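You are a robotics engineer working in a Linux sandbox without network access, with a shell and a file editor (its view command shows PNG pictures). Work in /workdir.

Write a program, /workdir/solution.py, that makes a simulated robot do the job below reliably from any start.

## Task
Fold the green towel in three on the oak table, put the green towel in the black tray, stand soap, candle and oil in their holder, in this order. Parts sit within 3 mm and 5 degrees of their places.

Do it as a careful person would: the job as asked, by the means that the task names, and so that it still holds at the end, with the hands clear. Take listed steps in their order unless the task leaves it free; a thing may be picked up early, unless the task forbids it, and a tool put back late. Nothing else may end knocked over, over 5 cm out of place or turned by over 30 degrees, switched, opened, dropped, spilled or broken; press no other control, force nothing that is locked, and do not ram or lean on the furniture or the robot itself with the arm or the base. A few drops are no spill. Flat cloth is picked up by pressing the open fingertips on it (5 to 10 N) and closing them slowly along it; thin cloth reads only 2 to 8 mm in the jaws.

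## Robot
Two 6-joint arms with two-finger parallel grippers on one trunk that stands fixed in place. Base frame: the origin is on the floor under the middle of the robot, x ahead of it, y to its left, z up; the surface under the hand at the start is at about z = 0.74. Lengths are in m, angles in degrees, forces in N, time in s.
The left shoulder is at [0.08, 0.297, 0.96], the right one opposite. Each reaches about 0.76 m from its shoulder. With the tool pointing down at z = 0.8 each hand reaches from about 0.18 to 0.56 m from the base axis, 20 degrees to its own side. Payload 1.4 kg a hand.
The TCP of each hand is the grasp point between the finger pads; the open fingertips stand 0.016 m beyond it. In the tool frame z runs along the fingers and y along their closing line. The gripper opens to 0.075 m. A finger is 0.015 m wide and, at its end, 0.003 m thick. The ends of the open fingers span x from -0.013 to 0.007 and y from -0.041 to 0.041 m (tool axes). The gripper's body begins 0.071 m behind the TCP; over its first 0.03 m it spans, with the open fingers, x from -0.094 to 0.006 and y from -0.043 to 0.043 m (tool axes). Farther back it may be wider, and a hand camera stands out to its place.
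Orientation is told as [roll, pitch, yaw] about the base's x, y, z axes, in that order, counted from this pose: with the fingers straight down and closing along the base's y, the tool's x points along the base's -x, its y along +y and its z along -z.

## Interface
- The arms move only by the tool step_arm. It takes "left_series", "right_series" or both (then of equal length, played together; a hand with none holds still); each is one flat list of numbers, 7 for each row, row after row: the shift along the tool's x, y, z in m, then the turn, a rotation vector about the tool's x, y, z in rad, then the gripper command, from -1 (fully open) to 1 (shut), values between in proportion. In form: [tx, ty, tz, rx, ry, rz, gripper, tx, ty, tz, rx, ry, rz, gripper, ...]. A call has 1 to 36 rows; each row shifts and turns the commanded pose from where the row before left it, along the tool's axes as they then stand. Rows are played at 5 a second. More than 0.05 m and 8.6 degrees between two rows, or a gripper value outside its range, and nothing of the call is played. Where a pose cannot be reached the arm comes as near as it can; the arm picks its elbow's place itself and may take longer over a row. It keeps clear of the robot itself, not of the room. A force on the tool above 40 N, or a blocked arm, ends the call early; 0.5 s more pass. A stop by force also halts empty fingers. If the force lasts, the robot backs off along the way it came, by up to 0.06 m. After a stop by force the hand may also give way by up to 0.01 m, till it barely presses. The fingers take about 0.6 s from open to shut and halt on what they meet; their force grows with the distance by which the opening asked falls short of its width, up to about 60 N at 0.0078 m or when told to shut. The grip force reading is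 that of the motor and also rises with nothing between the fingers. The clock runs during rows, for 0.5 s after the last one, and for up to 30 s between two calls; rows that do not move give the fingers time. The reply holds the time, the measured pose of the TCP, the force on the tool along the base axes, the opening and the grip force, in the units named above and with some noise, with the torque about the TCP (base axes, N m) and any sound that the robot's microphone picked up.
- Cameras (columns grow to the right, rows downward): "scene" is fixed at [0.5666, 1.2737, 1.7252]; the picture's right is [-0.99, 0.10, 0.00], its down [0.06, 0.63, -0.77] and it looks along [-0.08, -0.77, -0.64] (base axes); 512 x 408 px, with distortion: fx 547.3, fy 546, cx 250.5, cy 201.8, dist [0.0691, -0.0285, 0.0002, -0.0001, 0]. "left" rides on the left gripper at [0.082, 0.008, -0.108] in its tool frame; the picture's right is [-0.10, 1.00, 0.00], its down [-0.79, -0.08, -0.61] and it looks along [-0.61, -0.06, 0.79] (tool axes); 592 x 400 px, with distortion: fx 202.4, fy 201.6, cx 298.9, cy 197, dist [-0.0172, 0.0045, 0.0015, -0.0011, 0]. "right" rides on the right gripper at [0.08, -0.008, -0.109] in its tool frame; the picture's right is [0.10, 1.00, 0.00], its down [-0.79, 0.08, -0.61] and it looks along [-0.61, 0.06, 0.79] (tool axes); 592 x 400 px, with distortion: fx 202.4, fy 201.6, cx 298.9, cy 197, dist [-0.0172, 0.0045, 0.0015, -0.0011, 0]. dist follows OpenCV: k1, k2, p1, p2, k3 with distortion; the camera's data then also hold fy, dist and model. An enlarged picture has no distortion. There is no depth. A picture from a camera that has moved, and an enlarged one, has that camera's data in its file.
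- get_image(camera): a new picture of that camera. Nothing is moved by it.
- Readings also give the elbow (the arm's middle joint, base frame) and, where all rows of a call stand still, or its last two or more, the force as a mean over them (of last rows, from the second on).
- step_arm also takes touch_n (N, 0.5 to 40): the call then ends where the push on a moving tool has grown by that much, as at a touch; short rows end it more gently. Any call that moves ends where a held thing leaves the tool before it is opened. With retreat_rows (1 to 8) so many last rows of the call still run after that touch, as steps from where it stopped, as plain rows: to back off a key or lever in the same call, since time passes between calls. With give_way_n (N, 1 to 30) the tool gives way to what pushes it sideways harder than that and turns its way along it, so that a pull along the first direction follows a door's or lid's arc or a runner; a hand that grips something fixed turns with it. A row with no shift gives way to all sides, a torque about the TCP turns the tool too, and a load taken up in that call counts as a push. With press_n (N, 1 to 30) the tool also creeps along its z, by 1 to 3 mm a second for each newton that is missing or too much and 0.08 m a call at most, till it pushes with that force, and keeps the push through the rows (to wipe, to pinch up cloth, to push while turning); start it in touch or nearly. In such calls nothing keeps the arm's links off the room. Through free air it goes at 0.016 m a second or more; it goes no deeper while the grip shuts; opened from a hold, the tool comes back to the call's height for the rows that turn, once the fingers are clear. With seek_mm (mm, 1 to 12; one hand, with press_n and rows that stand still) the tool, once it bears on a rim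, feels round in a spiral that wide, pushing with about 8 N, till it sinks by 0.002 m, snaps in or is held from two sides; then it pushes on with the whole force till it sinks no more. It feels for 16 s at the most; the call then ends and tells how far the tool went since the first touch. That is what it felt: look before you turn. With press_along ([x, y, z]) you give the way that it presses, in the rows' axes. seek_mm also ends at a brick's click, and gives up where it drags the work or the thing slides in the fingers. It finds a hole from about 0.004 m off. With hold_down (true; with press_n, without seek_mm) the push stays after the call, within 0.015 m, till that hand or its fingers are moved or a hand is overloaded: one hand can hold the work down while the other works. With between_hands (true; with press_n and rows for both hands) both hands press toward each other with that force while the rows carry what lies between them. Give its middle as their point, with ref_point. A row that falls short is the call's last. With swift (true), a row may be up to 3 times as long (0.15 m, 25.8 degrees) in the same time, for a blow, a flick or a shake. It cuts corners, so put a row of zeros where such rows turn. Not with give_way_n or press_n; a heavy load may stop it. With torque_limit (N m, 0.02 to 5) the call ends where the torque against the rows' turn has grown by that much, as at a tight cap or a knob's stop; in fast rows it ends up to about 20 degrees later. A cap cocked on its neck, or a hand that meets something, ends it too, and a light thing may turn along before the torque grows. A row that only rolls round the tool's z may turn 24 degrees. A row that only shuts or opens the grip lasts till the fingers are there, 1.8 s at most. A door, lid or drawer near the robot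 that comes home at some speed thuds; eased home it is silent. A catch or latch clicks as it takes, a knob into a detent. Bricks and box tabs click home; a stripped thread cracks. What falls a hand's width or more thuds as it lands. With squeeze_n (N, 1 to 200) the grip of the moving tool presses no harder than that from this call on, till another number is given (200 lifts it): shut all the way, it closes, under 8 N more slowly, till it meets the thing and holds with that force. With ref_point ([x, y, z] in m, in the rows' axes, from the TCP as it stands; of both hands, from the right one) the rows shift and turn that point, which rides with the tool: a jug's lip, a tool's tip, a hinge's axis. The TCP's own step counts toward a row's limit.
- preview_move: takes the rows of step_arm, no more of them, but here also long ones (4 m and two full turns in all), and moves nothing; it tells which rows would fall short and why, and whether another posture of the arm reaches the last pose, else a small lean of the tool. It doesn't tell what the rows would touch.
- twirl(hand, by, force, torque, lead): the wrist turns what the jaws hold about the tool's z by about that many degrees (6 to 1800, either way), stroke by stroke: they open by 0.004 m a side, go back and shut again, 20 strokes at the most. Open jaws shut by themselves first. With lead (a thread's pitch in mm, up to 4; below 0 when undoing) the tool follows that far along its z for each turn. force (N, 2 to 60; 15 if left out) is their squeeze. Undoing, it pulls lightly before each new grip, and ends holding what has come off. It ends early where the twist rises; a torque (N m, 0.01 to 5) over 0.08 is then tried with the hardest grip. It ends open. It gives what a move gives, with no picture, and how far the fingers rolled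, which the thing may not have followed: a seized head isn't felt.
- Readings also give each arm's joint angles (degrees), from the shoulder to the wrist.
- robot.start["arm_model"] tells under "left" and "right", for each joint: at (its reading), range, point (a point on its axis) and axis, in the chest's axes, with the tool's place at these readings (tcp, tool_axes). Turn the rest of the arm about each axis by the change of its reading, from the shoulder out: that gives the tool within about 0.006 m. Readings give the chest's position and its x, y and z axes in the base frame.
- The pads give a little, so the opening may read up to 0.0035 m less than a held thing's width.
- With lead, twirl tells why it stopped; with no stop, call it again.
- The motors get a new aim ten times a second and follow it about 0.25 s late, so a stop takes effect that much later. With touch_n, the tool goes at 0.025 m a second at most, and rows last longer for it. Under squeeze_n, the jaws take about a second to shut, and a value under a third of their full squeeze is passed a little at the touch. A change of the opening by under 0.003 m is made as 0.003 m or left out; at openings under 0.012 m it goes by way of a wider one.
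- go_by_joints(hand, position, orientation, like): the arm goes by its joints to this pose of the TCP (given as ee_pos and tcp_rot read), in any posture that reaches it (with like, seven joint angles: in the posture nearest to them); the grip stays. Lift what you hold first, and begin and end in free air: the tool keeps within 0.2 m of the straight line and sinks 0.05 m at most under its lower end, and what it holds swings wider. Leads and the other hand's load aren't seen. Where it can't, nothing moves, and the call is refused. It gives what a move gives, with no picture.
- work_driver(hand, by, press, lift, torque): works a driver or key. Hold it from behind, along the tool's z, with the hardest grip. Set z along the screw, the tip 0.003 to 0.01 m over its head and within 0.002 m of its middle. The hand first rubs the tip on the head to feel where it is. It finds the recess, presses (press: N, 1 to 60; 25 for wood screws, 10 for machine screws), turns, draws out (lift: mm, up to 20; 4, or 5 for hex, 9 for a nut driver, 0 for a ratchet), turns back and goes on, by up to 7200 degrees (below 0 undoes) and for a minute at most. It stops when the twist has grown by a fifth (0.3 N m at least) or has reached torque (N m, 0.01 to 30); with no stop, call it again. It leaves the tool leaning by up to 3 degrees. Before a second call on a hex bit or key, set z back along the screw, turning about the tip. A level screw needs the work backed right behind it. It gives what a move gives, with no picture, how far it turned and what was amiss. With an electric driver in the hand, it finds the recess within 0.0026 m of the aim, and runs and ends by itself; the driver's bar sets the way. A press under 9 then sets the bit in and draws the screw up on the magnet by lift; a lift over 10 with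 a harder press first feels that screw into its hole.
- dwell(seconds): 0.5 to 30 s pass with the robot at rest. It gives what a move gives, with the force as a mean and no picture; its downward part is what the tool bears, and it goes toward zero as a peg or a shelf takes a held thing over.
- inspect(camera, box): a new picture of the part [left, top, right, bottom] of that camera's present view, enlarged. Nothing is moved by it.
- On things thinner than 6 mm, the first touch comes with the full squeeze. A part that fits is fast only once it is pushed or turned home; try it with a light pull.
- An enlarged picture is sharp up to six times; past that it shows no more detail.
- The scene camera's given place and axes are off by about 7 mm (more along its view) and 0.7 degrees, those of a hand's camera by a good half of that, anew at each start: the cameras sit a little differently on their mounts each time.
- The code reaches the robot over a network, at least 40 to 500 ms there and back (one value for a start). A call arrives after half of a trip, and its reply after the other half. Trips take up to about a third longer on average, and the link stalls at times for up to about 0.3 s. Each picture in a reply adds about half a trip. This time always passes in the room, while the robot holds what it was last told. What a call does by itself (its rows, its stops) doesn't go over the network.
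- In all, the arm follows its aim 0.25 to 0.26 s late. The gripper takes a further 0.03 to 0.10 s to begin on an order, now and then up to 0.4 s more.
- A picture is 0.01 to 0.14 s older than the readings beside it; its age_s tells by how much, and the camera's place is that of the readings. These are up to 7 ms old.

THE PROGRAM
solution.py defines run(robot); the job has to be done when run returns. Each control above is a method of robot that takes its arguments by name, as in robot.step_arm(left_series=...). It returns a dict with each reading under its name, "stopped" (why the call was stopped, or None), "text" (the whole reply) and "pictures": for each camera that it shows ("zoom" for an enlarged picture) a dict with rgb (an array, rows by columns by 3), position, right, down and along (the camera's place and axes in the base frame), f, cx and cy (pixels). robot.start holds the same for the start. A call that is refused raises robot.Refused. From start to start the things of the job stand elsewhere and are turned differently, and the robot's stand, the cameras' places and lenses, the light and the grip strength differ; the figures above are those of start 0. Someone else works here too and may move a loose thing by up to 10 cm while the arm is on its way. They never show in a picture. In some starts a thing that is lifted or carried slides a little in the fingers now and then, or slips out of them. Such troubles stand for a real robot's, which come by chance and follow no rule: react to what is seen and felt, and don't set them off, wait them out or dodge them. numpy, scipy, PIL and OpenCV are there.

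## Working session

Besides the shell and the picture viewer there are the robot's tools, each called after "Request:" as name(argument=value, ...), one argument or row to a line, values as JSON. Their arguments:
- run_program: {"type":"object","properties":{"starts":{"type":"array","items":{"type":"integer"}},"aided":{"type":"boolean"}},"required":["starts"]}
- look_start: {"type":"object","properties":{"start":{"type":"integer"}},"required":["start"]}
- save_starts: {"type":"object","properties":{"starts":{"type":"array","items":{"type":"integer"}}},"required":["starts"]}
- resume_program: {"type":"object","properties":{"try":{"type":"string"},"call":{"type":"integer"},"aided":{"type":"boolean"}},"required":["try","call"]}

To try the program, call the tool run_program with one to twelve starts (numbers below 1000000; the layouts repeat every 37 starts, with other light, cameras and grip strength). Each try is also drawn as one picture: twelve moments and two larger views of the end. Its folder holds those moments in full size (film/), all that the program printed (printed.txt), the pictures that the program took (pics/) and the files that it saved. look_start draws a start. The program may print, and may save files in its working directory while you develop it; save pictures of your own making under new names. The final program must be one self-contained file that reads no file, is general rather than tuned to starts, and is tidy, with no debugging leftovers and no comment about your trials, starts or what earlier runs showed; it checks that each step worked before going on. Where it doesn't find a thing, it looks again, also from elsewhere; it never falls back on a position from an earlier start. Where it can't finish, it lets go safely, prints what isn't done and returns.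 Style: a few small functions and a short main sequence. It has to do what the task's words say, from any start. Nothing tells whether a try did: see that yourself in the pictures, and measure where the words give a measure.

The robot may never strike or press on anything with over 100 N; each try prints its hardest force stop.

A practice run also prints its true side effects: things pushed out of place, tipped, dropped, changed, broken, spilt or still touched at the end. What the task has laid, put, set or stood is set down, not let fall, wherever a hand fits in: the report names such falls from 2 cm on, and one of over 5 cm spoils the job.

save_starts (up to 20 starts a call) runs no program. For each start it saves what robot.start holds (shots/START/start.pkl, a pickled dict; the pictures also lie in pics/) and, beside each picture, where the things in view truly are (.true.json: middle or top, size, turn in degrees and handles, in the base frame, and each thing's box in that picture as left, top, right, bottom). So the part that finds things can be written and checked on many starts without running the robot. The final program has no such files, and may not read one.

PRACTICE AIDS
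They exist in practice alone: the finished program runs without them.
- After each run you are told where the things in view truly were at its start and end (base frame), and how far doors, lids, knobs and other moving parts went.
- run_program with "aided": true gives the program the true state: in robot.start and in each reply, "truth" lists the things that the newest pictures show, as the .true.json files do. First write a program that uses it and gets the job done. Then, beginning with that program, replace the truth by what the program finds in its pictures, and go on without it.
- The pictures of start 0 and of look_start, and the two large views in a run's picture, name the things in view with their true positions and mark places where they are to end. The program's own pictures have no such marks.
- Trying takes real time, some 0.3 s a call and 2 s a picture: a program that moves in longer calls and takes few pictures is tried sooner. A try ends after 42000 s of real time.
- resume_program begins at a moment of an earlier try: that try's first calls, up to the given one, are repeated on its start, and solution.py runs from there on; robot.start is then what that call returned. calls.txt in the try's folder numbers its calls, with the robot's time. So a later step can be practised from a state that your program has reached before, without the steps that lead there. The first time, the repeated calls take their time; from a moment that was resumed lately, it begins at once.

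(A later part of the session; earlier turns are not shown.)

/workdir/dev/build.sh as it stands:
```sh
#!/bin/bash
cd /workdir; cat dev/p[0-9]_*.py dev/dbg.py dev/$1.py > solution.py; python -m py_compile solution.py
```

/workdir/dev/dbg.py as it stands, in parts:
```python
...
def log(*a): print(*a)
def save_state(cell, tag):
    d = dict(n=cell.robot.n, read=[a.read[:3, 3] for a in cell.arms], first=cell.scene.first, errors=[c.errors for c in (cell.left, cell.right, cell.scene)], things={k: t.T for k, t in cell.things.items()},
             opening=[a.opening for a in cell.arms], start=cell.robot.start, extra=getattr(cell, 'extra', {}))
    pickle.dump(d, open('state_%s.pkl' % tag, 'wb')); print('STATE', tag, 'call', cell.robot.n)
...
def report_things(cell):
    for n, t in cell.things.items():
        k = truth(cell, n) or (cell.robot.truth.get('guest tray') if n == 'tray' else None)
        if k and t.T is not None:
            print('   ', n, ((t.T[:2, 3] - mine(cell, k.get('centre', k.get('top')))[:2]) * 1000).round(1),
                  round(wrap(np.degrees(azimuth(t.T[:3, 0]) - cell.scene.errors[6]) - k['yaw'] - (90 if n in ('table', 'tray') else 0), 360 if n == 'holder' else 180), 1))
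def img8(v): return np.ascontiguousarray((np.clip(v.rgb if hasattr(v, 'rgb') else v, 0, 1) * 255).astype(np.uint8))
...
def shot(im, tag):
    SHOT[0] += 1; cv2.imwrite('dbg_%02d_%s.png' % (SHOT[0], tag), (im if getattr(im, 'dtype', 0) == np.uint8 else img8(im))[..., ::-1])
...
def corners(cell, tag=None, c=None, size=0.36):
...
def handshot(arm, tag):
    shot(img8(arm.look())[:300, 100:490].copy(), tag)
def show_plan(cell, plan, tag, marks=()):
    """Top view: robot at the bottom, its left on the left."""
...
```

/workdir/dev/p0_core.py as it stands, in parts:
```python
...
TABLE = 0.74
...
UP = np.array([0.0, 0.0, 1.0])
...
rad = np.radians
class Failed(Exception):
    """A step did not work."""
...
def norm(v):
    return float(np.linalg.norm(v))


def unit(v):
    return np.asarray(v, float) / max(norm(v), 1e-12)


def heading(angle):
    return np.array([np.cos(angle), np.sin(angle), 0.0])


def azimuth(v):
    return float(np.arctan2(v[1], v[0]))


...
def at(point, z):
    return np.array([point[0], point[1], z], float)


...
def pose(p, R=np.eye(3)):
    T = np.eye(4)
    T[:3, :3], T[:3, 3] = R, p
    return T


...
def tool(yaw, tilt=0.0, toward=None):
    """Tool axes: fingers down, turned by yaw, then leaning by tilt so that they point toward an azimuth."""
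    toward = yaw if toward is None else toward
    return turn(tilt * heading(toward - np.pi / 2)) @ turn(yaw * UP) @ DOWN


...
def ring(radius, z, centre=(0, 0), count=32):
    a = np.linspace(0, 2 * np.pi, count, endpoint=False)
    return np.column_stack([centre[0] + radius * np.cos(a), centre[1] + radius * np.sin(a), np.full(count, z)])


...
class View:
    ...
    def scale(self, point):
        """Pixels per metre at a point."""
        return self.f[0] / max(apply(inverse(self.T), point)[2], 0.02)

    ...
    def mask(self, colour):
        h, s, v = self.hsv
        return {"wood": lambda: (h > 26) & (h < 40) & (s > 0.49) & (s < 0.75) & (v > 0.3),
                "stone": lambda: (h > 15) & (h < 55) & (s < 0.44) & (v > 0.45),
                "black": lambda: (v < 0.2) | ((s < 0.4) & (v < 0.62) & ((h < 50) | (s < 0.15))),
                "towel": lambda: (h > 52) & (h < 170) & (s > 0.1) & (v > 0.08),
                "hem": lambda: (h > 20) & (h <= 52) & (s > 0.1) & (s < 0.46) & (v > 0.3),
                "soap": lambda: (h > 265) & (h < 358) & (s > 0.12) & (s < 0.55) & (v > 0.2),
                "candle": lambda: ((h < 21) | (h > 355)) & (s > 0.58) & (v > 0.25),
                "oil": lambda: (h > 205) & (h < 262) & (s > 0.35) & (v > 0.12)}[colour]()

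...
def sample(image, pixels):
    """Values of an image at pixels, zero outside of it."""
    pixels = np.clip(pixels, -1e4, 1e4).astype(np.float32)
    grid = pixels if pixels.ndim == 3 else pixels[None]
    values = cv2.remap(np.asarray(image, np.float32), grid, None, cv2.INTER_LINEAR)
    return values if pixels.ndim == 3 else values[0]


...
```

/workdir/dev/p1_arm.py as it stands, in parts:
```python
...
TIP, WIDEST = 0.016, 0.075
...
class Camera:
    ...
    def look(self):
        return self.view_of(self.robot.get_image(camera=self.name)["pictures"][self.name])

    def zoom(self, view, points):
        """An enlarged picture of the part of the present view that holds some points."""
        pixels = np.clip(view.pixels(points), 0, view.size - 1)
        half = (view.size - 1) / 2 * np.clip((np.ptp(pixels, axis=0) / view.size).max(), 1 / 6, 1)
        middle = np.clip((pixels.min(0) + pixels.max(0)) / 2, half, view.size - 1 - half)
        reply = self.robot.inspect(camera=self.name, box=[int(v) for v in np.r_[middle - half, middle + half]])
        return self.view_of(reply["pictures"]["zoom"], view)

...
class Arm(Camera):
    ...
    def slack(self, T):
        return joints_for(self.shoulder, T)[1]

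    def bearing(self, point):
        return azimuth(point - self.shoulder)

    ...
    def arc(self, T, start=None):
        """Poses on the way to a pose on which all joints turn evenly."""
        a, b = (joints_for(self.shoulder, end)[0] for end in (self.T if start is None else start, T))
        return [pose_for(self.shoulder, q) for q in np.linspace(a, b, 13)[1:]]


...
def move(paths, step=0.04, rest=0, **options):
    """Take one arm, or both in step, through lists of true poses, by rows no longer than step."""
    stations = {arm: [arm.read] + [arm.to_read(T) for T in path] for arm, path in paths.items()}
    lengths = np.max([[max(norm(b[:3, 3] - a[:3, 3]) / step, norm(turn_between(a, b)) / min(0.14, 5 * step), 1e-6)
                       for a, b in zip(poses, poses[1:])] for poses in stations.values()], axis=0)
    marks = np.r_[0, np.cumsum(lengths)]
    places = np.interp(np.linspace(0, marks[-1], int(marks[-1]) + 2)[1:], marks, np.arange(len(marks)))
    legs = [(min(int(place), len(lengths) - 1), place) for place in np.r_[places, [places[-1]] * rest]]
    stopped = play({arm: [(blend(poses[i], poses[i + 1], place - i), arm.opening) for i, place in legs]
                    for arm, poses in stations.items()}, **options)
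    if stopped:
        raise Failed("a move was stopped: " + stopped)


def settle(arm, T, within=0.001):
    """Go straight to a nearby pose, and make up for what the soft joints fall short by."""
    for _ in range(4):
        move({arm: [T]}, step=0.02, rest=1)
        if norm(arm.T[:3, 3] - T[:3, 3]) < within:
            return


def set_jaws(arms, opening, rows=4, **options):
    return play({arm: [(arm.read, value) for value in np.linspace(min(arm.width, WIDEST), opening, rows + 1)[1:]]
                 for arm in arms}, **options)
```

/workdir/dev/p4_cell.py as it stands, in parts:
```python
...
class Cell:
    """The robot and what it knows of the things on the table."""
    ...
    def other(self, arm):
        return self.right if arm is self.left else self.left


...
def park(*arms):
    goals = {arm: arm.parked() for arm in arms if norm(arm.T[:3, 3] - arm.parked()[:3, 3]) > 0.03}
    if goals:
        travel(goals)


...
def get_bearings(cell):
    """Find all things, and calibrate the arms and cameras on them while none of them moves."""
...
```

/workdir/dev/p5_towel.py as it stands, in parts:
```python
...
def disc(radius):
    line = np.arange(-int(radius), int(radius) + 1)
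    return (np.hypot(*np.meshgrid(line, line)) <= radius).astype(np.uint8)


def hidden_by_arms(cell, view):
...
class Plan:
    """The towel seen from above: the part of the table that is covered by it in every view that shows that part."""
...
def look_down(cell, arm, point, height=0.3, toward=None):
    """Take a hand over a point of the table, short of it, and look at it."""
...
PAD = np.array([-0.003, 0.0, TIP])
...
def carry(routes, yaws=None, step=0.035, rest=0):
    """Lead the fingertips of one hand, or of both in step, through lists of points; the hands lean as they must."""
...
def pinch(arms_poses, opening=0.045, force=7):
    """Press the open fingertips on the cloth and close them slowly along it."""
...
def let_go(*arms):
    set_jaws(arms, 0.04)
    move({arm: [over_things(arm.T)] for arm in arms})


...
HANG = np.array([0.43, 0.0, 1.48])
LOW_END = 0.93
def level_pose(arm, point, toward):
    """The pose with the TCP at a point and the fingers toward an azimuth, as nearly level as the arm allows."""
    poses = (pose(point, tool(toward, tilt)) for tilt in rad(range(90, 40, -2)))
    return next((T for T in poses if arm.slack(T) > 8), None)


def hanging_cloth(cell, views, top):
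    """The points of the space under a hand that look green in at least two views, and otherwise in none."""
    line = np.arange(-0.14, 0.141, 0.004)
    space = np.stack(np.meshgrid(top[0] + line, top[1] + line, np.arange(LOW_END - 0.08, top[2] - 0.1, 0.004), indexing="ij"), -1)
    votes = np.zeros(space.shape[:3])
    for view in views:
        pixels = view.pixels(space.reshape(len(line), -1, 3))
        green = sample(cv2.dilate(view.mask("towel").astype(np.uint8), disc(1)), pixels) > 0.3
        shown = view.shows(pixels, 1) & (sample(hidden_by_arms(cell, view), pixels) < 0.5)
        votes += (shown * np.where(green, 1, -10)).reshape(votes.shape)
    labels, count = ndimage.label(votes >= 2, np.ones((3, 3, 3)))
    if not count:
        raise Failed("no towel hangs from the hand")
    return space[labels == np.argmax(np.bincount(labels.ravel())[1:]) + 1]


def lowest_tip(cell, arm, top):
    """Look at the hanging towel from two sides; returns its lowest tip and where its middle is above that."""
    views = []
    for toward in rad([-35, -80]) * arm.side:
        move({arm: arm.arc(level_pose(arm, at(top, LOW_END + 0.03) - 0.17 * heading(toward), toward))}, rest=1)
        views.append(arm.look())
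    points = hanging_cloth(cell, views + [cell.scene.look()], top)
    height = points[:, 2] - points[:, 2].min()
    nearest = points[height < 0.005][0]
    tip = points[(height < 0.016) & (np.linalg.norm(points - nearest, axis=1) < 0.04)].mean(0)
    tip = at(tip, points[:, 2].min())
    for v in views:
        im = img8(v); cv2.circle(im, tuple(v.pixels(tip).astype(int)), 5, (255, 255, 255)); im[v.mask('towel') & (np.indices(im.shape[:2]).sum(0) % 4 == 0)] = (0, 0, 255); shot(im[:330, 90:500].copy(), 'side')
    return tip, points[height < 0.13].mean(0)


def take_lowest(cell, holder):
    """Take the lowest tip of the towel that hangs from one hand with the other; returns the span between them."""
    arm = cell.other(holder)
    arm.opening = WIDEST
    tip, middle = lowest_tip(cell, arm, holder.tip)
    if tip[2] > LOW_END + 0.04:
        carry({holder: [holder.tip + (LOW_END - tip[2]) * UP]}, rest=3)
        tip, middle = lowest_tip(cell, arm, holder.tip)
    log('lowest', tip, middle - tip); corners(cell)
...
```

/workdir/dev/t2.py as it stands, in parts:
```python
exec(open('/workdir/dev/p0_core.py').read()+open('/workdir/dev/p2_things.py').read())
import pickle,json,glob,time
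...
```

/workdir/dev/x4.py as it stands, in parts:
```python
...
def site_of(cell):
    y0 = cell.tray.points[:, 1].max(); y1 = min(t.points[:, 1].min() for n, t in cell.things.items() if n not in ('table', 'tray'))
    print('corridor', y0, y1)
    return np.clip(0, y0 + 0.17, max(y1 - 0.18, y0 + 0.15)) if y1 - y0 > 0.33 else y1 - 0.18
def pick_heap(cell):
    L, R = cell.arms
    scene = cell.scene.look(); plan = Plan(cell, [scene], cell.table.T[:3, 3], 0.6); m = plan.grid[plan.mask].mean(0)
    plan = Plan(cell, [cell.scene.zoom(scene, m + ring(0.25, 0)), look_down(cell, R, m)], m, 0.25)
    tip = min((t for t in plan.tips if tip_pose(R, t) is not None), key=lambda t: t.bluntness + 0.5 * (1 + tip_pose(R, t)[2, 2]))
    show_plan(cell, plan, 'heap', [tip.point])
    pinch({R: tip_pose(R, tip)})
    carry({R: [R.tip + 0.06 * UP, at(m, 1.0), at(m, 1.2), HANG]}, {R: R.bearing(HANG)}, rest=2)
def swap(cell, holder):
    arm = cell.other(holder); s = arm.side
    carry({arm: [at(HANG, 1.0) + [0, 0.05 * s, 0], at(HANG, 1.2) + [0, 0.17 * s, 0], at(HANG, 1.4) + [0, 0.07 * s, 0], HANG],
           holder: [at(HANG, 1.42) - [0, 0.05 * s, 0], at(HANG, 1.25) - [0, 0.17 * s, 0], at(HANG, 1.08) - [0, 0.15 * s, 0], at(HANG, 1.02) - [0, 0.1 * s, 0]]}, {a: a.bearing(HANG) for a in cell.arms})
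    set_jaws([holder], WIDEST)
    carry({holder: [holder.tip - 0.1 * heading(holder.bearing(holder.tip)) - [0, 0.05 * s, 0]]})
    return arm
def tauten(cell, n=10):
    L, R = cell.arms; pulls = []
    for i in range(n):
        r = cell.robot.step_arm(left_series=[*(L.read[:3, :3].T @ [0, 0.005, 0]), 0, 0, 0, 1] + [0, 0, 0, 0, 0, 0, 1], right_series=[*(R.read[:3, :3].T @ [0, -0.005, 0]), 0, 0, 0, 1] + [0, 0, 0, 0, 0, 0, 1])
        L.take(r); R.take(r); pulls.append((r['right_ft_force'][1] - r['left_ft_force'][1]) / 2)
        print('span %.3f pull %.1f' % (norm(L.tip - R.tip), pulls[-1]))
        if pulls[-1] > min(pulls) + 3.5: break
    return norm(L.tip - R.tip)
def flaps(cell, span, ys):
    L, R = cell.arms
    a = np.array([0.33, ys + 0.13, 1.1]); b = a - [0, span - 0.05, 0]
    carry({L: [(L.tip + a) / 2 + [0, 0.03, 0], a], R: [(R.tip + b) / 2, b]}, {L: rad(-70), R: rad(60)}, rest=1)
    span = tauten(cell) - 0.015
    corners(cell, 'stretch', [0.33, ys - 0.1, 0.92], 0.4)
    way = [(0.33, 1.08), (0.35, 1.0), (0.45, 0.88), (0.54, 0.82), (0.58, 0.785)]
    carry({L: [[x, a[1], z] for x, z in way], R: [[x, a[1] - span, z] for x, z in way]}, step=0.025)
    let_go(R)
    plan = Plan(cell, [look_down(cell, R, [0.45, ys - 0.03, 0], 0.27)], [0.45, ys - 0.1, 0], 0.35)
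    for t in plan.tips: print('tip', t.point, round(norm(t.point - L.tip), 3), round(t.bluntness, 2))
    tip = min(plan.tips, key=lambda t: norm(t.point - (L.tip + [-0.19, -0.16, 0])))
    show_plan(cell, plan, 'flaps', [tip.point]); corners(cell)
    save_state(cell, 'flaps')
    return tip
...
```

View /workdir/tmp/a.png

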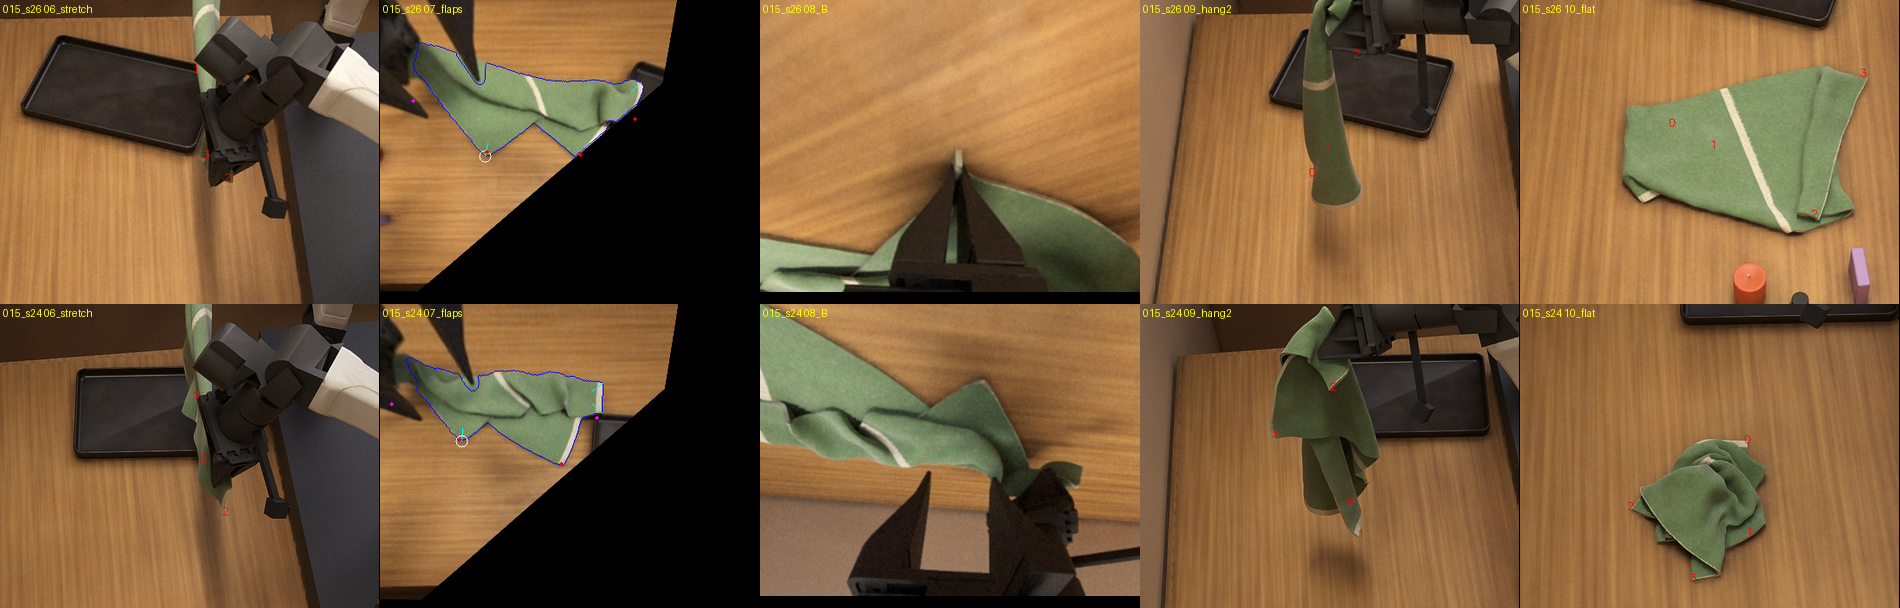

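```bash
cd /workdir && python - <<'E'
import re
s=open('dev/p0_core.py').read()
s=s.replace('''"towel": lambda: (h > 52) & (h < 170) & (s > 0.1) & (v > 0.08),''','''"towel": lambda: (h > 38) & (h < 170) & (np.log(cv2.merge(self.smooth) + 0.02) @ [-0.62, 1, -0.38] > 0.06),''')
s=s.replace('''(h > 20) & (h <= 52) & (s > 0.1)''','''(h > 20) & (h < 70) & (s > 0.1)''')
open('dev/p0_core.py','w').write(s)
s=open('dev/p1_arm.py').read()
s=s.replace('''        raise Failed("a move was stopped: " + stopped)
''','''        raise Failed("a move was stopped: " + stopped)
    for arm, poses in stations.items():
        if norm(arm.read[:3, 3] - poses[-1][:3, 3]) > 0.03:
            raise Failed(f"the {arm.name} hand did not get where it was sent")
''')
open('dev/p1_arm.py','w').write(s)
s=open('dev/p5_towel.py').read()
s=s[:s.index('def hanging_cloth')]+'''def hanging_cloth(cell, views, top):
    """The points of the space under a hand that lie by green in at least two views, and far from it in none."""
    line = np.arange(-0.14, 0.141, 0.004)
    space = np.stack(np.meshgrid(top[0] + line, top[1] + line, np.arange(LOW_END - 0.08, top[2] - 0.1, 0.004), indexing="ij"), -1)
    votes = np.zeros(space.shape[:3])
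    for view in views:
        pixels = view.pixels(space.reshape(len(line), -1, 3))
        shown = hidden_by_arms(cell, view) == 0
        green = cv2.morphologyEx((view.mask("towel") & shown).astype(np.uint8), cv2.MORPH_OPEN, disc(1))
        near = cv2.dilate(green, disc(0.008 * view.scale(at(top, LOW_END)) + 0.5)) > 0
        votes += sample(np.where(near, 1, -10 * shown), pixels).reshape(votes.shape)
    labels, count = ndimage.label(votes > 1.5, np.ones((3, 3, 3)))
    if not count:
        raise Failed("no towel hangs from the hand")
    return space[labels == np.argmax(np.bincount(labels.ravel())[1:]) + 1]


def lowest_tip(cell, arm, top):
    """Look at the hanging towel from several sides; returns its lowest tip and the points that it fills."""
    views = []
    for toward in rad([-30, -55, -80]) * arm.side:
        move({arm: arm.arc(level_pose(arm, at(top, LOW_END + 0.03) - 0.18 * heading(toward), toward))}, rest=1)
        views.append(arm.look())
    points = hanging_cloth(cell, views + [cell.scene.look()], top)
    lowest = points[np.argmin(points[:, 2])]
    tip = at(points[(points[:, 2] < lowest[2] + 0.01) & (np.linalg.norm(points - lowest, axis=1) < 0.04)].mean(0), lowest[2])
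    for v in views[::2]:
        im = img8(v); cv2.circle(im, tuple(v.pixels(tip).astype(int)), 5, (255, 255, 255)); shot(im[:330, 90:500].copy(), 'side')
    return tip, points


def take_lowest(cell, holder):
    """Take the lowest tip of the towel that hangs from one hand with the other; returns the span between them."""
    arm = cell.other(holder)
    arm.opening = WIDEST
    tip, points = lowest_tip(cell, arm, holder.tip)
    if tip[2] > LOW_END + 0.04:
        carry({holder: [holder.tip + (LOW_END - tip[2]) * UP]}, rest=3)
        tip, points = lowest_tip(cell, arm, holder.tip)
    near = points[np.linalg.norm(points - tip, axis=1) < 0.06]
    grip = at(near[near[:, 2] < tip[2] + 0.02].mean(0), tip[2] + 0.022)
    sheet, bulk = unit(at(near.mean(0) - tip, 0)), points[points[:, 2] < tip[2] + 0.13].mean(0) - tip
    log('lowest', tip, sheet, bulk); corners(cell)
    toward = max(arm.bearing(tip) + rad(np.arange(-45, 21, 5)) * arm.side, key=lambda toward: (
        heading(toward) @ bulk + 0.04 * abs(heading(toward) @ sheet) + 0.1 * level_pose(arm, grip, toward)[2, 2]))
    move({arm: arm.arc(level_pose(arm, grip - 0.11 * heading(toward) - 0.01 * UP, toward))})
    move({arm: [level_pose(arm, grip - back * heading(toward), toward) for back in (0.06, 0.03, 0)]}, step=0.02)
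    settle(arm, level_pose(arm, grip, toward), 0.003)
    handshot(arm, 'jaws'); log('toward', round(np.degrees(toward)))
    set_jaws([arm], 0, 6)
    handshot(arm, 'shut')
    return norm(arm.T[:3, 3] - holder.tip)


def inward_yaws(cell, twist):
    return {arm: arm.bearing(HANG) - arm.side * twist for arm in cell.arms}


def swap(cell, holder, span):
    """Raise the lower hand and lower the upper one, which then lets go."""
    arm = cell.other(holder)
    ways = [0.43 * span * np.array([0, arm.side * np.sin(angle), -np.cos(angle)]) for angle in rad([30, 75, 120, 160])]
    middles = np.linspace((arm.tip + holder.tip) / 2, HANG - ways[-1], 5)[1:]
    carry({arm: middles + ways, holder: middles - ways}, inward_yaws(cell, rad(100)))
    set_jaws([holder], WIDEST)
    carry({holder: [holder.tip - 0.1 * heading(holder.bearing(holder.tip)) + [0, 0.05 * holder.side, 0]]})
'''
open('dev/p5_towel.py','w').write(s)
s=open('dev/x4.py').read()
a=s.index('def swap'); b=s.index('def tauten'); s=s[:a]+s[b:]
s=s[:s.index('def flaps')]+'''def top_plan(cell, middle, half=0.3):
    park(cell.left); v = look_down(cell, cell.right, middle, 0.34); park(cell.right)
    scene = cell.scene.look()
    return Plan(cell, [v, cell.scene.zoom(scene, at(middle, TABLE) + ring(half, 0))], middle, half)
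def flaps(cell, span, ys):
    L, R = cell.arms
    a = np.array([0.33, ys + 0.16, 1.1]); b = a - [0, span, 0]
    carry({L: [(L.tip + a) / 2 + [0, 0.03, 0], a], R: [(R.tip + b) / 2, b]}, {L: rad(-90), R: rad(70)}, rest=1)
    corners(cell); span -= 0.01
    way = [(0.33, 1.08), (0.34, 1.0), (0.43, 0.88), (0.5, 0.81), (0.54, 0.765)]
    carry({L: [[x, a[1], z] for x, z in way], R: [[x, a[1] - span, max(z, 0.78)] for x, z in way]}, step=0.025)
    A = L.tip
    let_go(L, R)
    plan = top_plan(cell, [0.45, ys - 0.03, 0])
    for t in plan.tips: print('tip', t.point, round(norm(t.point - A), 3), round(t.bluntness, 2))
    tips = [min(plan.tips, key=lambda t: norm(t.point - p)) for p in (A + [0, 0.03, 0], A + [-0.19, -0.16, 0])]
    show_plan(cell, plan, 'flaps', [t.point for t in tips]); corners(cell)
    save_state(cell, 'flaps')
    return tips
def edge_pose(arm, tip, yaw, inset=0.018):
    point = tip.point + inset * tip.inward; choices = []
    for twist, tilt in product(range(-60, 61, 15), range(-36, 37, 4)):
        T = pose(point, tool(yaw + rad(twist), rad(tilt))) @ pose(-PAD)
        if arm.slack(T) > 8: choices.append((abs(tilt) + abs(twist) / 3, T))
    return min(choices, key=lambda e: e[0])[1]
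def first_fold(cell, tips, ys, x0=0.27):
    L, R = cell.arms
    pinch({a: edge_pose(a, t, np.clip(azimuth(t.inward), -1.6, 1.6)) for a, t in zip(cell.arms, tips)}); handshot(L, 'A'); handshot(R, 'B')
    w = 0.115; yaws = {L: rad(-50), R: rad(50)}
    carry({a: [a.tip + 0.05 * UP, [0.42, ys + a.side * w, 1.0], [x0 + 0.03, ys + a.side * w, 1.29]] for a in cell.arms}, yaws, rest=2)
    w = tauten(cell, 8) / 2 - 0.005
    corners(cell, 'hang2', [0.33, ys, 1.0], 0.4)
    way = [(x0 - 0.02, 1.25), (x0 + 0.06, 1.19), (x0 + 0.2, 1.04), (x0 + 0.31, 0.92), (x0 + 0.33, 0.89)]
    carry({a: [[x, ys + a.side * w, z] for x, z in way] for a in cell.arms}, yaws, step=0.025)
    k = corners(cell); x0 = np.sort(k[:, 0])[:2].mean()
    way = [(x0 + 0.29, 0.86), (x0 + 0.22, 0.80), (x0 + 0.19, 0.755)]
    carry({a: [[x, ys + a.side * w, z] for x, z in way] for a in cell.arms}, yaws, step=0.02)
    let_go(L, R)
    plan = top_plan(cell, [0.44, ys, 0])
    tips = [min(plan.tips, key=lambda t: norm(t.point - [x0, ys + s * 0.145, TABLE])) for s in (1, -1)]
    show_plan(cell, plan, 'fold1', [t.point for t in tips]); corners(cell)
    save_state(cell, 'fold1')
    return tips
def experiment(robot):
    cell = Cell(robot)
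    get_bearings(cell); report_things(cell); save_state(cell, 'cal')
    ys = site_of(cell)
    pick_heap(cell); holder = cell.right
    for i in range(5):
        span = take_lowest(cell, holder); print('SPAN', round(span, 3), cell.other(holder).width)
        if cell.other(holder).width < 0.001: continue
        if span > 0.49: break
        swap(cell, holder, span); holder = cell.other(holder)
    first_fold(cell, first_fold(cell, flaps(cell, span, ys), ys), ys)
'''
open('dev/x4.py','w').write(s)
E
dev/build.sh x4
```

```text
(no output)
```

Request:
run_program(
  starts=[12,19,24,26,3,16],
  aided=true,
)

```text
start 12: the program ran to its end; ended at 99 s after 60 calls; force stops 0; side effects: none; picture: runs/016_start12/film.png
truly, at the start (base frame, m): green towel middle [0.524, -0.047, 0.769], its own corners [[0.459, 0.063, 0.743], [0.543, -0.007, 0.743], [0.587, -0.179, 0.743], [0.603, -0.001, 0.744]], 19% lying open; oak table top [0.535, -0.08, 0.74], turned 90.0 degrees; guest tray top [0.466, -0.406, 0.745], turned -83.0 degrees; stone holder middle [0.476, 0.332, 0.755], turned -138.0 degrees; guest soap middle [0.291, 0.345, 0.77], turned 80.0 degrees; votive candle middle [0.333, 0.243, 0.767], turned -171.0 degrees; bath oil middle [0.349, 0.348, 0.782], turned 150.0 degrees
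truly, at the end (base frame, m): green towel middle [0.524, -0.047, 0.769], its own corners [[0.459, 0.063, 0.743], [0.543, -0.007, 0.743], [0.587, -0.179, 0.743], [0.603, -0.001, 0.744]], 19% lying open; oak table top [0.535, -0.08, 0.74], turned 90.0 degrees; guest tray top [0.466, -0.406, 0.745], turned -83.0 degrees; stone holder middle [0.476, 0.332, 0.755], turned -138.0 degrees; guest soap middle [0.291, 0.345, 0.77], turned 80.0 degrees; votive candle middle [0.333, 0.243, 0.767], turned -171.0 degrees; bath oil middle [0.349, 0.348, 0.782], turned 150.0 degrees; black tray middle [0.466, -0.406, 0.751], turned -83.0 degrees
EXC

start 19: the program ran to its end; ended at 141 s after 85 calls; force stops 0; side effects: none; picture: runs/016_start19/film.png
truly, at the start (base frame, m): green towel middle [0.542, 0.024, 0.771], its own corners [[0.433, 0.098, 0.744], [0.535, 0.091, 0.743], [0.67, -0.049, 0.743], [0.543, 0.086, 0.761]], 18% lying open; oak table top [0.535, 0.02, 0.74], turned 90.0 degrees; guest tray top [0.411, -0.373, 0.745], turned -69.0 degrees; stone holder middle [0.498, 0.36, 0.755], turned 26.0 degrees; guest soap middle [0.306, 0.487, 0.77], turned 32.0 degrees; votive candle middle [0.403, 0.526, 0.767], turned 161.0 degrees; bath oil middle [0.297, 0.278, 0.782], turned 68.0 degrees
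truly, at the end (base frame, m): green towel middle [0.52, -0.174, 0.757], its own corners [[0.565, -0.382, 0.759], [0.396, -0.211, 0.743], [0.646, 0.067, 0.749], [0.413, -0.042, 0.743]], 47% lying open; guest tray top [0.411, -0.373, 0.745], turned -69.0 degrees; stone holder middle [0.498, 0.36, 0.755], turned 26.0 degrees; guest soap middle [0.306, 0.487, 0.77], turned 32.0 degrees; votive candle middle [0.403, 0.526, 0.767], turned 161.0 degrees; bath oil middle [0.297, 0.278, 0.782], turned 68.0 degrees; black tray middle [0.411, -0.373, 0.751], turned -69.0 degrees
EXC

start 24: the program ran to its end; ended at 154 s after 85 calls; force stops 0; side effects: none; picture: runs/016_start24/film.png
truly, at the start (base frame, m): green towel middle [0.46, 0.047, 0.766], its own corners [[0.345, 0.109, 0.748], [0.44, 0.112, 0.743], [0.586, -0.03, 0.743], [0.456, 0.113, 0.747]], 20% lying open; oak table top [0.485, 0.07, 0.74], turned 90.0 degrees; guest tray top [0.352, -0.344, 0.745], turned -95.0 degrees; stone holder middle [0.45, 0.545, 0.755], turned 66.0 degrees; guest soap middle [0.367, 0.377, 0.77], turned -162.0 degrees; votive candle middle [0.289, 0.521, 0.767], turned 123.0 degrees; bath oil middle [0.2, 0.476, 0.782], turned 176.0 degrees; black tray middle [0.352, -0.344, 0.751], turned -95.0 degrees
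truly, at the end (base frame, m): green towel middle [0.504, -0.12, 0.75], its own corners [[0.573, -0.404, 0.755], [0.346, -0.251, 0.759], [0.573, 0.172, 0.745], [0.392, 0.021, 0.743]], 58% lying open; oak table top [0.485, 0.07, 0.74], turned 90.0 degrees; guest tray top [0.352, -0.344, 0.745], turned -95.0 degrees; stone holder middle [0.45, 0.545, 0.755], turned 66.0 degrees; guest soap middle [0.367, 0.377, 0.77], turned -162.0 degrees; votive candle middle [0.289, 0.521, 0.767], turned 123.0 degrees; bath oil middle [0.2, 0.476, 0.782], turned 176.0 degrees; black tray middle [0.352, -0.344, 0.751], turned -95.0 degrees
EXC

start 26: the program ran to its end; ended at 222 s after 121 calls; force stops 0; side effects: none; picture: runs/016_start26/film.png
truly, at the start (base frame, m): green towel middle [0.476, -0.023, 0.763], its own corners [[0.377, 0.067, 0.749], [0.475, 0.031, 0.744], [0.567, -0.144, 0.743], [0.505, 0.032, 0.743]], 25% lying open; oak table top [0.485, -0.03, 0.74], turned 90.0 degrees; guest tray top [0.454, -0.39, 0.745], turned -109.0 degrees; stone holder middle [0.53, 0.456, 0.755], turned 40.0 degrees; guest soap middle [0.304, 0.257, 0.77], turned 95.0 degrees; votive candle middle [0.456, 0.267, 0.767], turned 12.0 degrees; bath oil middle [0.391, 0.318, 0.782], turned 170.0 degrees; black pebble middle [0.309, 0.831, 0.748], turned -93.0 degrees
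truly, at the end (base frame, m): green towel middle [0.493, 0.139, 0.754], its own corners [[0.375, 0.09, 0.743], [0.331, 0.053, 0.743], [0.532, 0.144, 0.762], [0.504, 0.21, 0.778]], 34% lying open; oak table top [0.485, -0.03, 0.74], turned 90.0 degrees; stone holder middle [0.53, 0.456, 0.755], turned 40.0 degrees; guest soap middle [0.304, 0.257, 0.77], turned 95.0 degrees; votive candle middle [0.456, 0.267, 0.767], turned 12.0 degrees; bath oil middle [0.391, 0.318, 0.782], turned 170.0 degrees; black tray middle [0.454, -0.39, 0.751], turned -109.0 degrees
EXC

start 3: the program ran to its end; ended at 98 s after 60 calls; force stops 0; side effects: none; picture: runs/016_start3/film.png
truly, at the start (base frame, m): green towel middle [0.495, 0.007, 0.765], its own corners [[0.396, 0.096, 0.749], [0.494, 0.068, 0.743], [0.59, -0.105, 0.757], [0.513, 0.061, 0.745]], 22% lying open; oak table top [0.585, -0.03, 0.74], turned 90.0 degrees; guest tray top [0.56, -0.461, 0.745], turned -98.0 degrees; stone holder middle [0.607, 0.215, 0.755], turned 162.0 degrees; guest soap middle [0.36, 0.471, 0.77], turned -100.0 degrees; votive candle middle [0.47, 0.422, 0.767], turned 140.0 degrees; bath oil middle [0.326, 0.18, 0.782], turned 167.0 degrees
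truly, at the end (base frame, m): green towel middle [0.495, 0.007, 0.765], its own corners [[0.396, 0.096, 0.749], [0.494, 0.068, 0.743], [0.59, -0.105, 0.757], [0.513, 0.061, 0.745]], 22% lying open; guest tray top [0.56, -0.461, 0.745], turned -98.0 degrees; stone holder middle [0.607, 0.215, 0.755], turned 162.0 degrees; guest soap middle [0.36, 0.471, 0.77], turned -100.0 degrees; votive candle middle [0.47, 0.422, 0.767], turned 140.0 degrees; bath oil middle [0.326, 0.18, 0.782], turned 167.0 degrees
EXC

start 16: the program ran to its end; ended at 161 s after 83 calls; force stops 0; side effects: none; picture: runs/016_start16/film.png
truly, at the start (base frame, m): green towel middle [0.402, -0.013, 0.768], its own corners [[0.291, 0.049, 0.747], [0.392, 0.048, 0.742], [0.529, -0.086, 0.743], [0.395, 0.051, 0.764]], 18% lying open; guest tray top [0.415, -0.427, 0.745], turned -93.0 degrees; stone holder middle [0.621, 0.27, 0.755], turned 11.0 degrees; guest soap middle [0.254, 0.446, 0.77], turned -29.0 degrees; votive candle middle [0.433, 0.455, 0.767], turned -173.0 degrees; bath oil middle [0.279, 0.336, 0.782], turned -2.0 degrees
truly, at the end (base frame, m): green towel middle [0.507, -0.126, 0.751], its own corners [[0.463, -0.368, 0.748], [0.367, -0.24, 0.75], [0.578, 0.163, 0.748], [0.364, -0.027, 0.757]], 53% lying open; guest tray top [0.415, -0.427, 0.745], turned -93.0 degrees; stone holder middle [0.621, 0.27, 0.755], turned 11.0 degrees; guest soap middle [0.254, 0.446, 0.77], turned -29.0 degrees; votive candle middle [0.433, 0.455, 0.767], turned -173.0 degrees; bath oil middle [0.279, 0.336, 0.782], turned -2.0 degrees; black tray middle [0.415, -0.427, 0.751], turned -93.0 degrees
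EXC
```

```bash
cd /workdir && ls dev runs | head -100 && wc -l dev/*.py
```

```text
dev:
base.py
build.sh
calib_data.py
calib_fit.py
dbg.py
e1.py
exp.py
lay.py
lg.sh
msheet.py
off.py
p0_core.py
p1_arm.py
p2_things.py
p3_calib.py
p4_cell.py
p5_towel.py
sheet.py
show.py
stats.py
stats2.py
t1.py
t10.py
t11.py
t12.py
t13.py
t2.py
t3.py
t4.py
t5.py
t6.py
t7.py
t8.py
t9.py
x1.py
x2.py
x3.py
x4.py

runs:
002_start1
004_start0
005_start0
006_start0
007_start0
008_start0
009_start0
010_start0
010_start15
010_start19
010_start26
011_start0
011_start20
011_start31
011_start7
012_start0
012_start14
012_start2
012_start20
012_start24
012_start29
012_start31
012_start8
013_start12
013_start19
013_start24
013_start26
014_start12
014_start16
014_start19
014_start24
014_start26
014_start3
015_start12
015_start16
015_start19
015_start24
015_start26
015_start3
016_start12
016_start16
016_start19
016_start24
016_start26
016_start3
   102 dev/base.py
    46 dev/calib_data.py
    42 dev/calib_fit.py
    84 dev/dbg.py
    36 dev/e1.py
   105 dev/exp.py
    16 dev/lay.py
    15 dev/msheet.py
    36 dev/off.py
   271 dev/p0_core.py
   198 dev/p1_arm.py
   164 dev/p2_things.py
   128 dev/p3_calib.py
   115 dev/p4_cell.py
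   206 dev/p5_towel.py
    15 dev/sheet.py
    14 dev/show.py
    29 dev/stats.py
    14 dev/stats2.py
    13 dev/t1.py
     9 dev/t10.py
     8 dev/t11.py
    10 dev/t12.py
    13 dev/t13.py
    21 dev/t2.py
     7 dev/t3.py
    30 dev/t4.py
    56 dev/t5.py
    46 dev/t6.py
    44 dev/t7.py
    21 dev/t8.py
    22 dev/t9.py
    19 dev/x1.py
    57 dev/x2.py
    70 dev/x3.py
    77 dev/x4.py
  2159 total
```

```bash
cd /workdir && cat dev/lg.sh && dev/lg.sh 16 | cut -c1-260 | tail -120
```

```text
#!/bin/bash
# lg.sh run [start] [from]: compact log
cd /workdir; for d in runs/$(printf %03d $1)_start${2:-*}; do echo "=== $d"; sed -n "/${3:-STATE cal}/,\$p" $d/log.txt | grep -E -v '^  #|^    |^Traceback' | cut -c1-150 | tr '\n' ';' | sed 's/span \([0-9.]*\) pull/\1:/g; s/TOWEL None/T/g; s/, / /g; s/0\././g; s/  */ /g'; echo; sed -n "/${3:-STATE cal}/,\$p" $d/log.txt | grep -E 'press_n|stopped' | grep '^  #' | cut -c1-190; done
=== runs/016_start12
STATE cal call 55;corridor -.2642865786818057 .22459258774046845; File "solution.py" line 1141 in run; File "solution.py" line 1237 in experiment; File "solution.py" line 1180 in pick_heap; File "solution.py" line 992 in pinch; File "solution.py" line 798 in t
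=== runs/016_start16
STATE cal call 55;corridor -.2913002398854043 .22062539300728318;lowest [.398 .008 .89 ] [-.658 -.753 . ] [-.01 -.056 .086];T [[.405 -.005 1.49] [.419 -.06 1.214] [.383 .015 .894] [.462 -.037 1.02]] .1 1.49;toward -86;SPAN .561 .0035;T [[.326 -.376 1.108] [.29
  #62 t=116/181 R16 [0.297 0.008 0.76 ] w3.9 F[-2 -2 10] {'press_n': 7}  
=== runs/016_start19
STATE cal call 57;corridor -.19303174679821672 .264832881290094;lowest [ .398 -.013 .918] [ .957 -.291 . ] [ .055 -.004 .088];T [[.455 -.0 1.487] [.497 -.013 1.2] [.406 -.003 .913] [.505 .056 1.033]] .09 1.487;toward -23;SPAN .53 .0037;T [[.354 -.337 1.093] [.
  #64 t=103/120 R16 [0.437 0.088 0.765] w4.3 F[ 5  2 11] {'press_n': 7}  
=== runs/016_start24
STATE cal call 57;corridor -.21734889805485913 .3604012241198704;lowest [.424 .053 .898] [-.999 -.052 . ] [-.013 -.037 .089];T [[.411 -.01 1.476] [.411 .008 1.207] [.43 .062 .896] [.471 -.021 .991]] .1 1.476;toward -74;SPAN .553 .005;T [[.33 -.378 1.115] [.358
  #64 t=102/179 R16 [0.34  0.083 0.757] w7.6 F[-3 -1  9] {'press_n': 7}  
=== runs/016_start26
STATE cal call 57;corridor -.2195632250232869 .23368353683134985;lowest [.402 .029 .89 ] [-.554 -.832 . ] [ . -.065 .085];T [[.429 -.016 1.488] [.391 .036 1.205] [.403 .04 .894] [.504 -.073 1.016]] .1 1.488;toward -83;SPAN .56 .0038;T [[.354 -.368 1.106] [.332
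  #64 t=96/144 R16 [0.384 0.065 0.762] w2.6 F[1 4 9] {'press_n': 7}  
  #94 t=160/338 L16 [0.596 0.124 0.762] w4.2 F[ 0  0 11] {'press_n': 7}  
  #95 t=165/365 R16 [ 0.405 -0.024  0.763] w5.5 F[-1 -2  3] {'press_n': 7} stopped in row 13 (right hand): the held thing left the tool; the commanded pose is now the measured one 
  #121 t=222/512 L27 [0.324 0.227 0.898] w45.1 F[ 0  1 -1] R27 [ 0.414 -0.003  0.915] w45.0 F[3 3 0]  stopped in row 24 (left hand): the arm was blocked (arm near the other arm); the command
=== runs/016_start3
STATE cal call 55;corridor -.31418309037833136 .15092690758903854; File "solution.py" line 1141 in run; File "solution.py" line 1237 in experiment; File "solution.py" line 1180 in pick_heap; File "solution.py" line 992 in pinch; File "solution.py" line 798 in 
```

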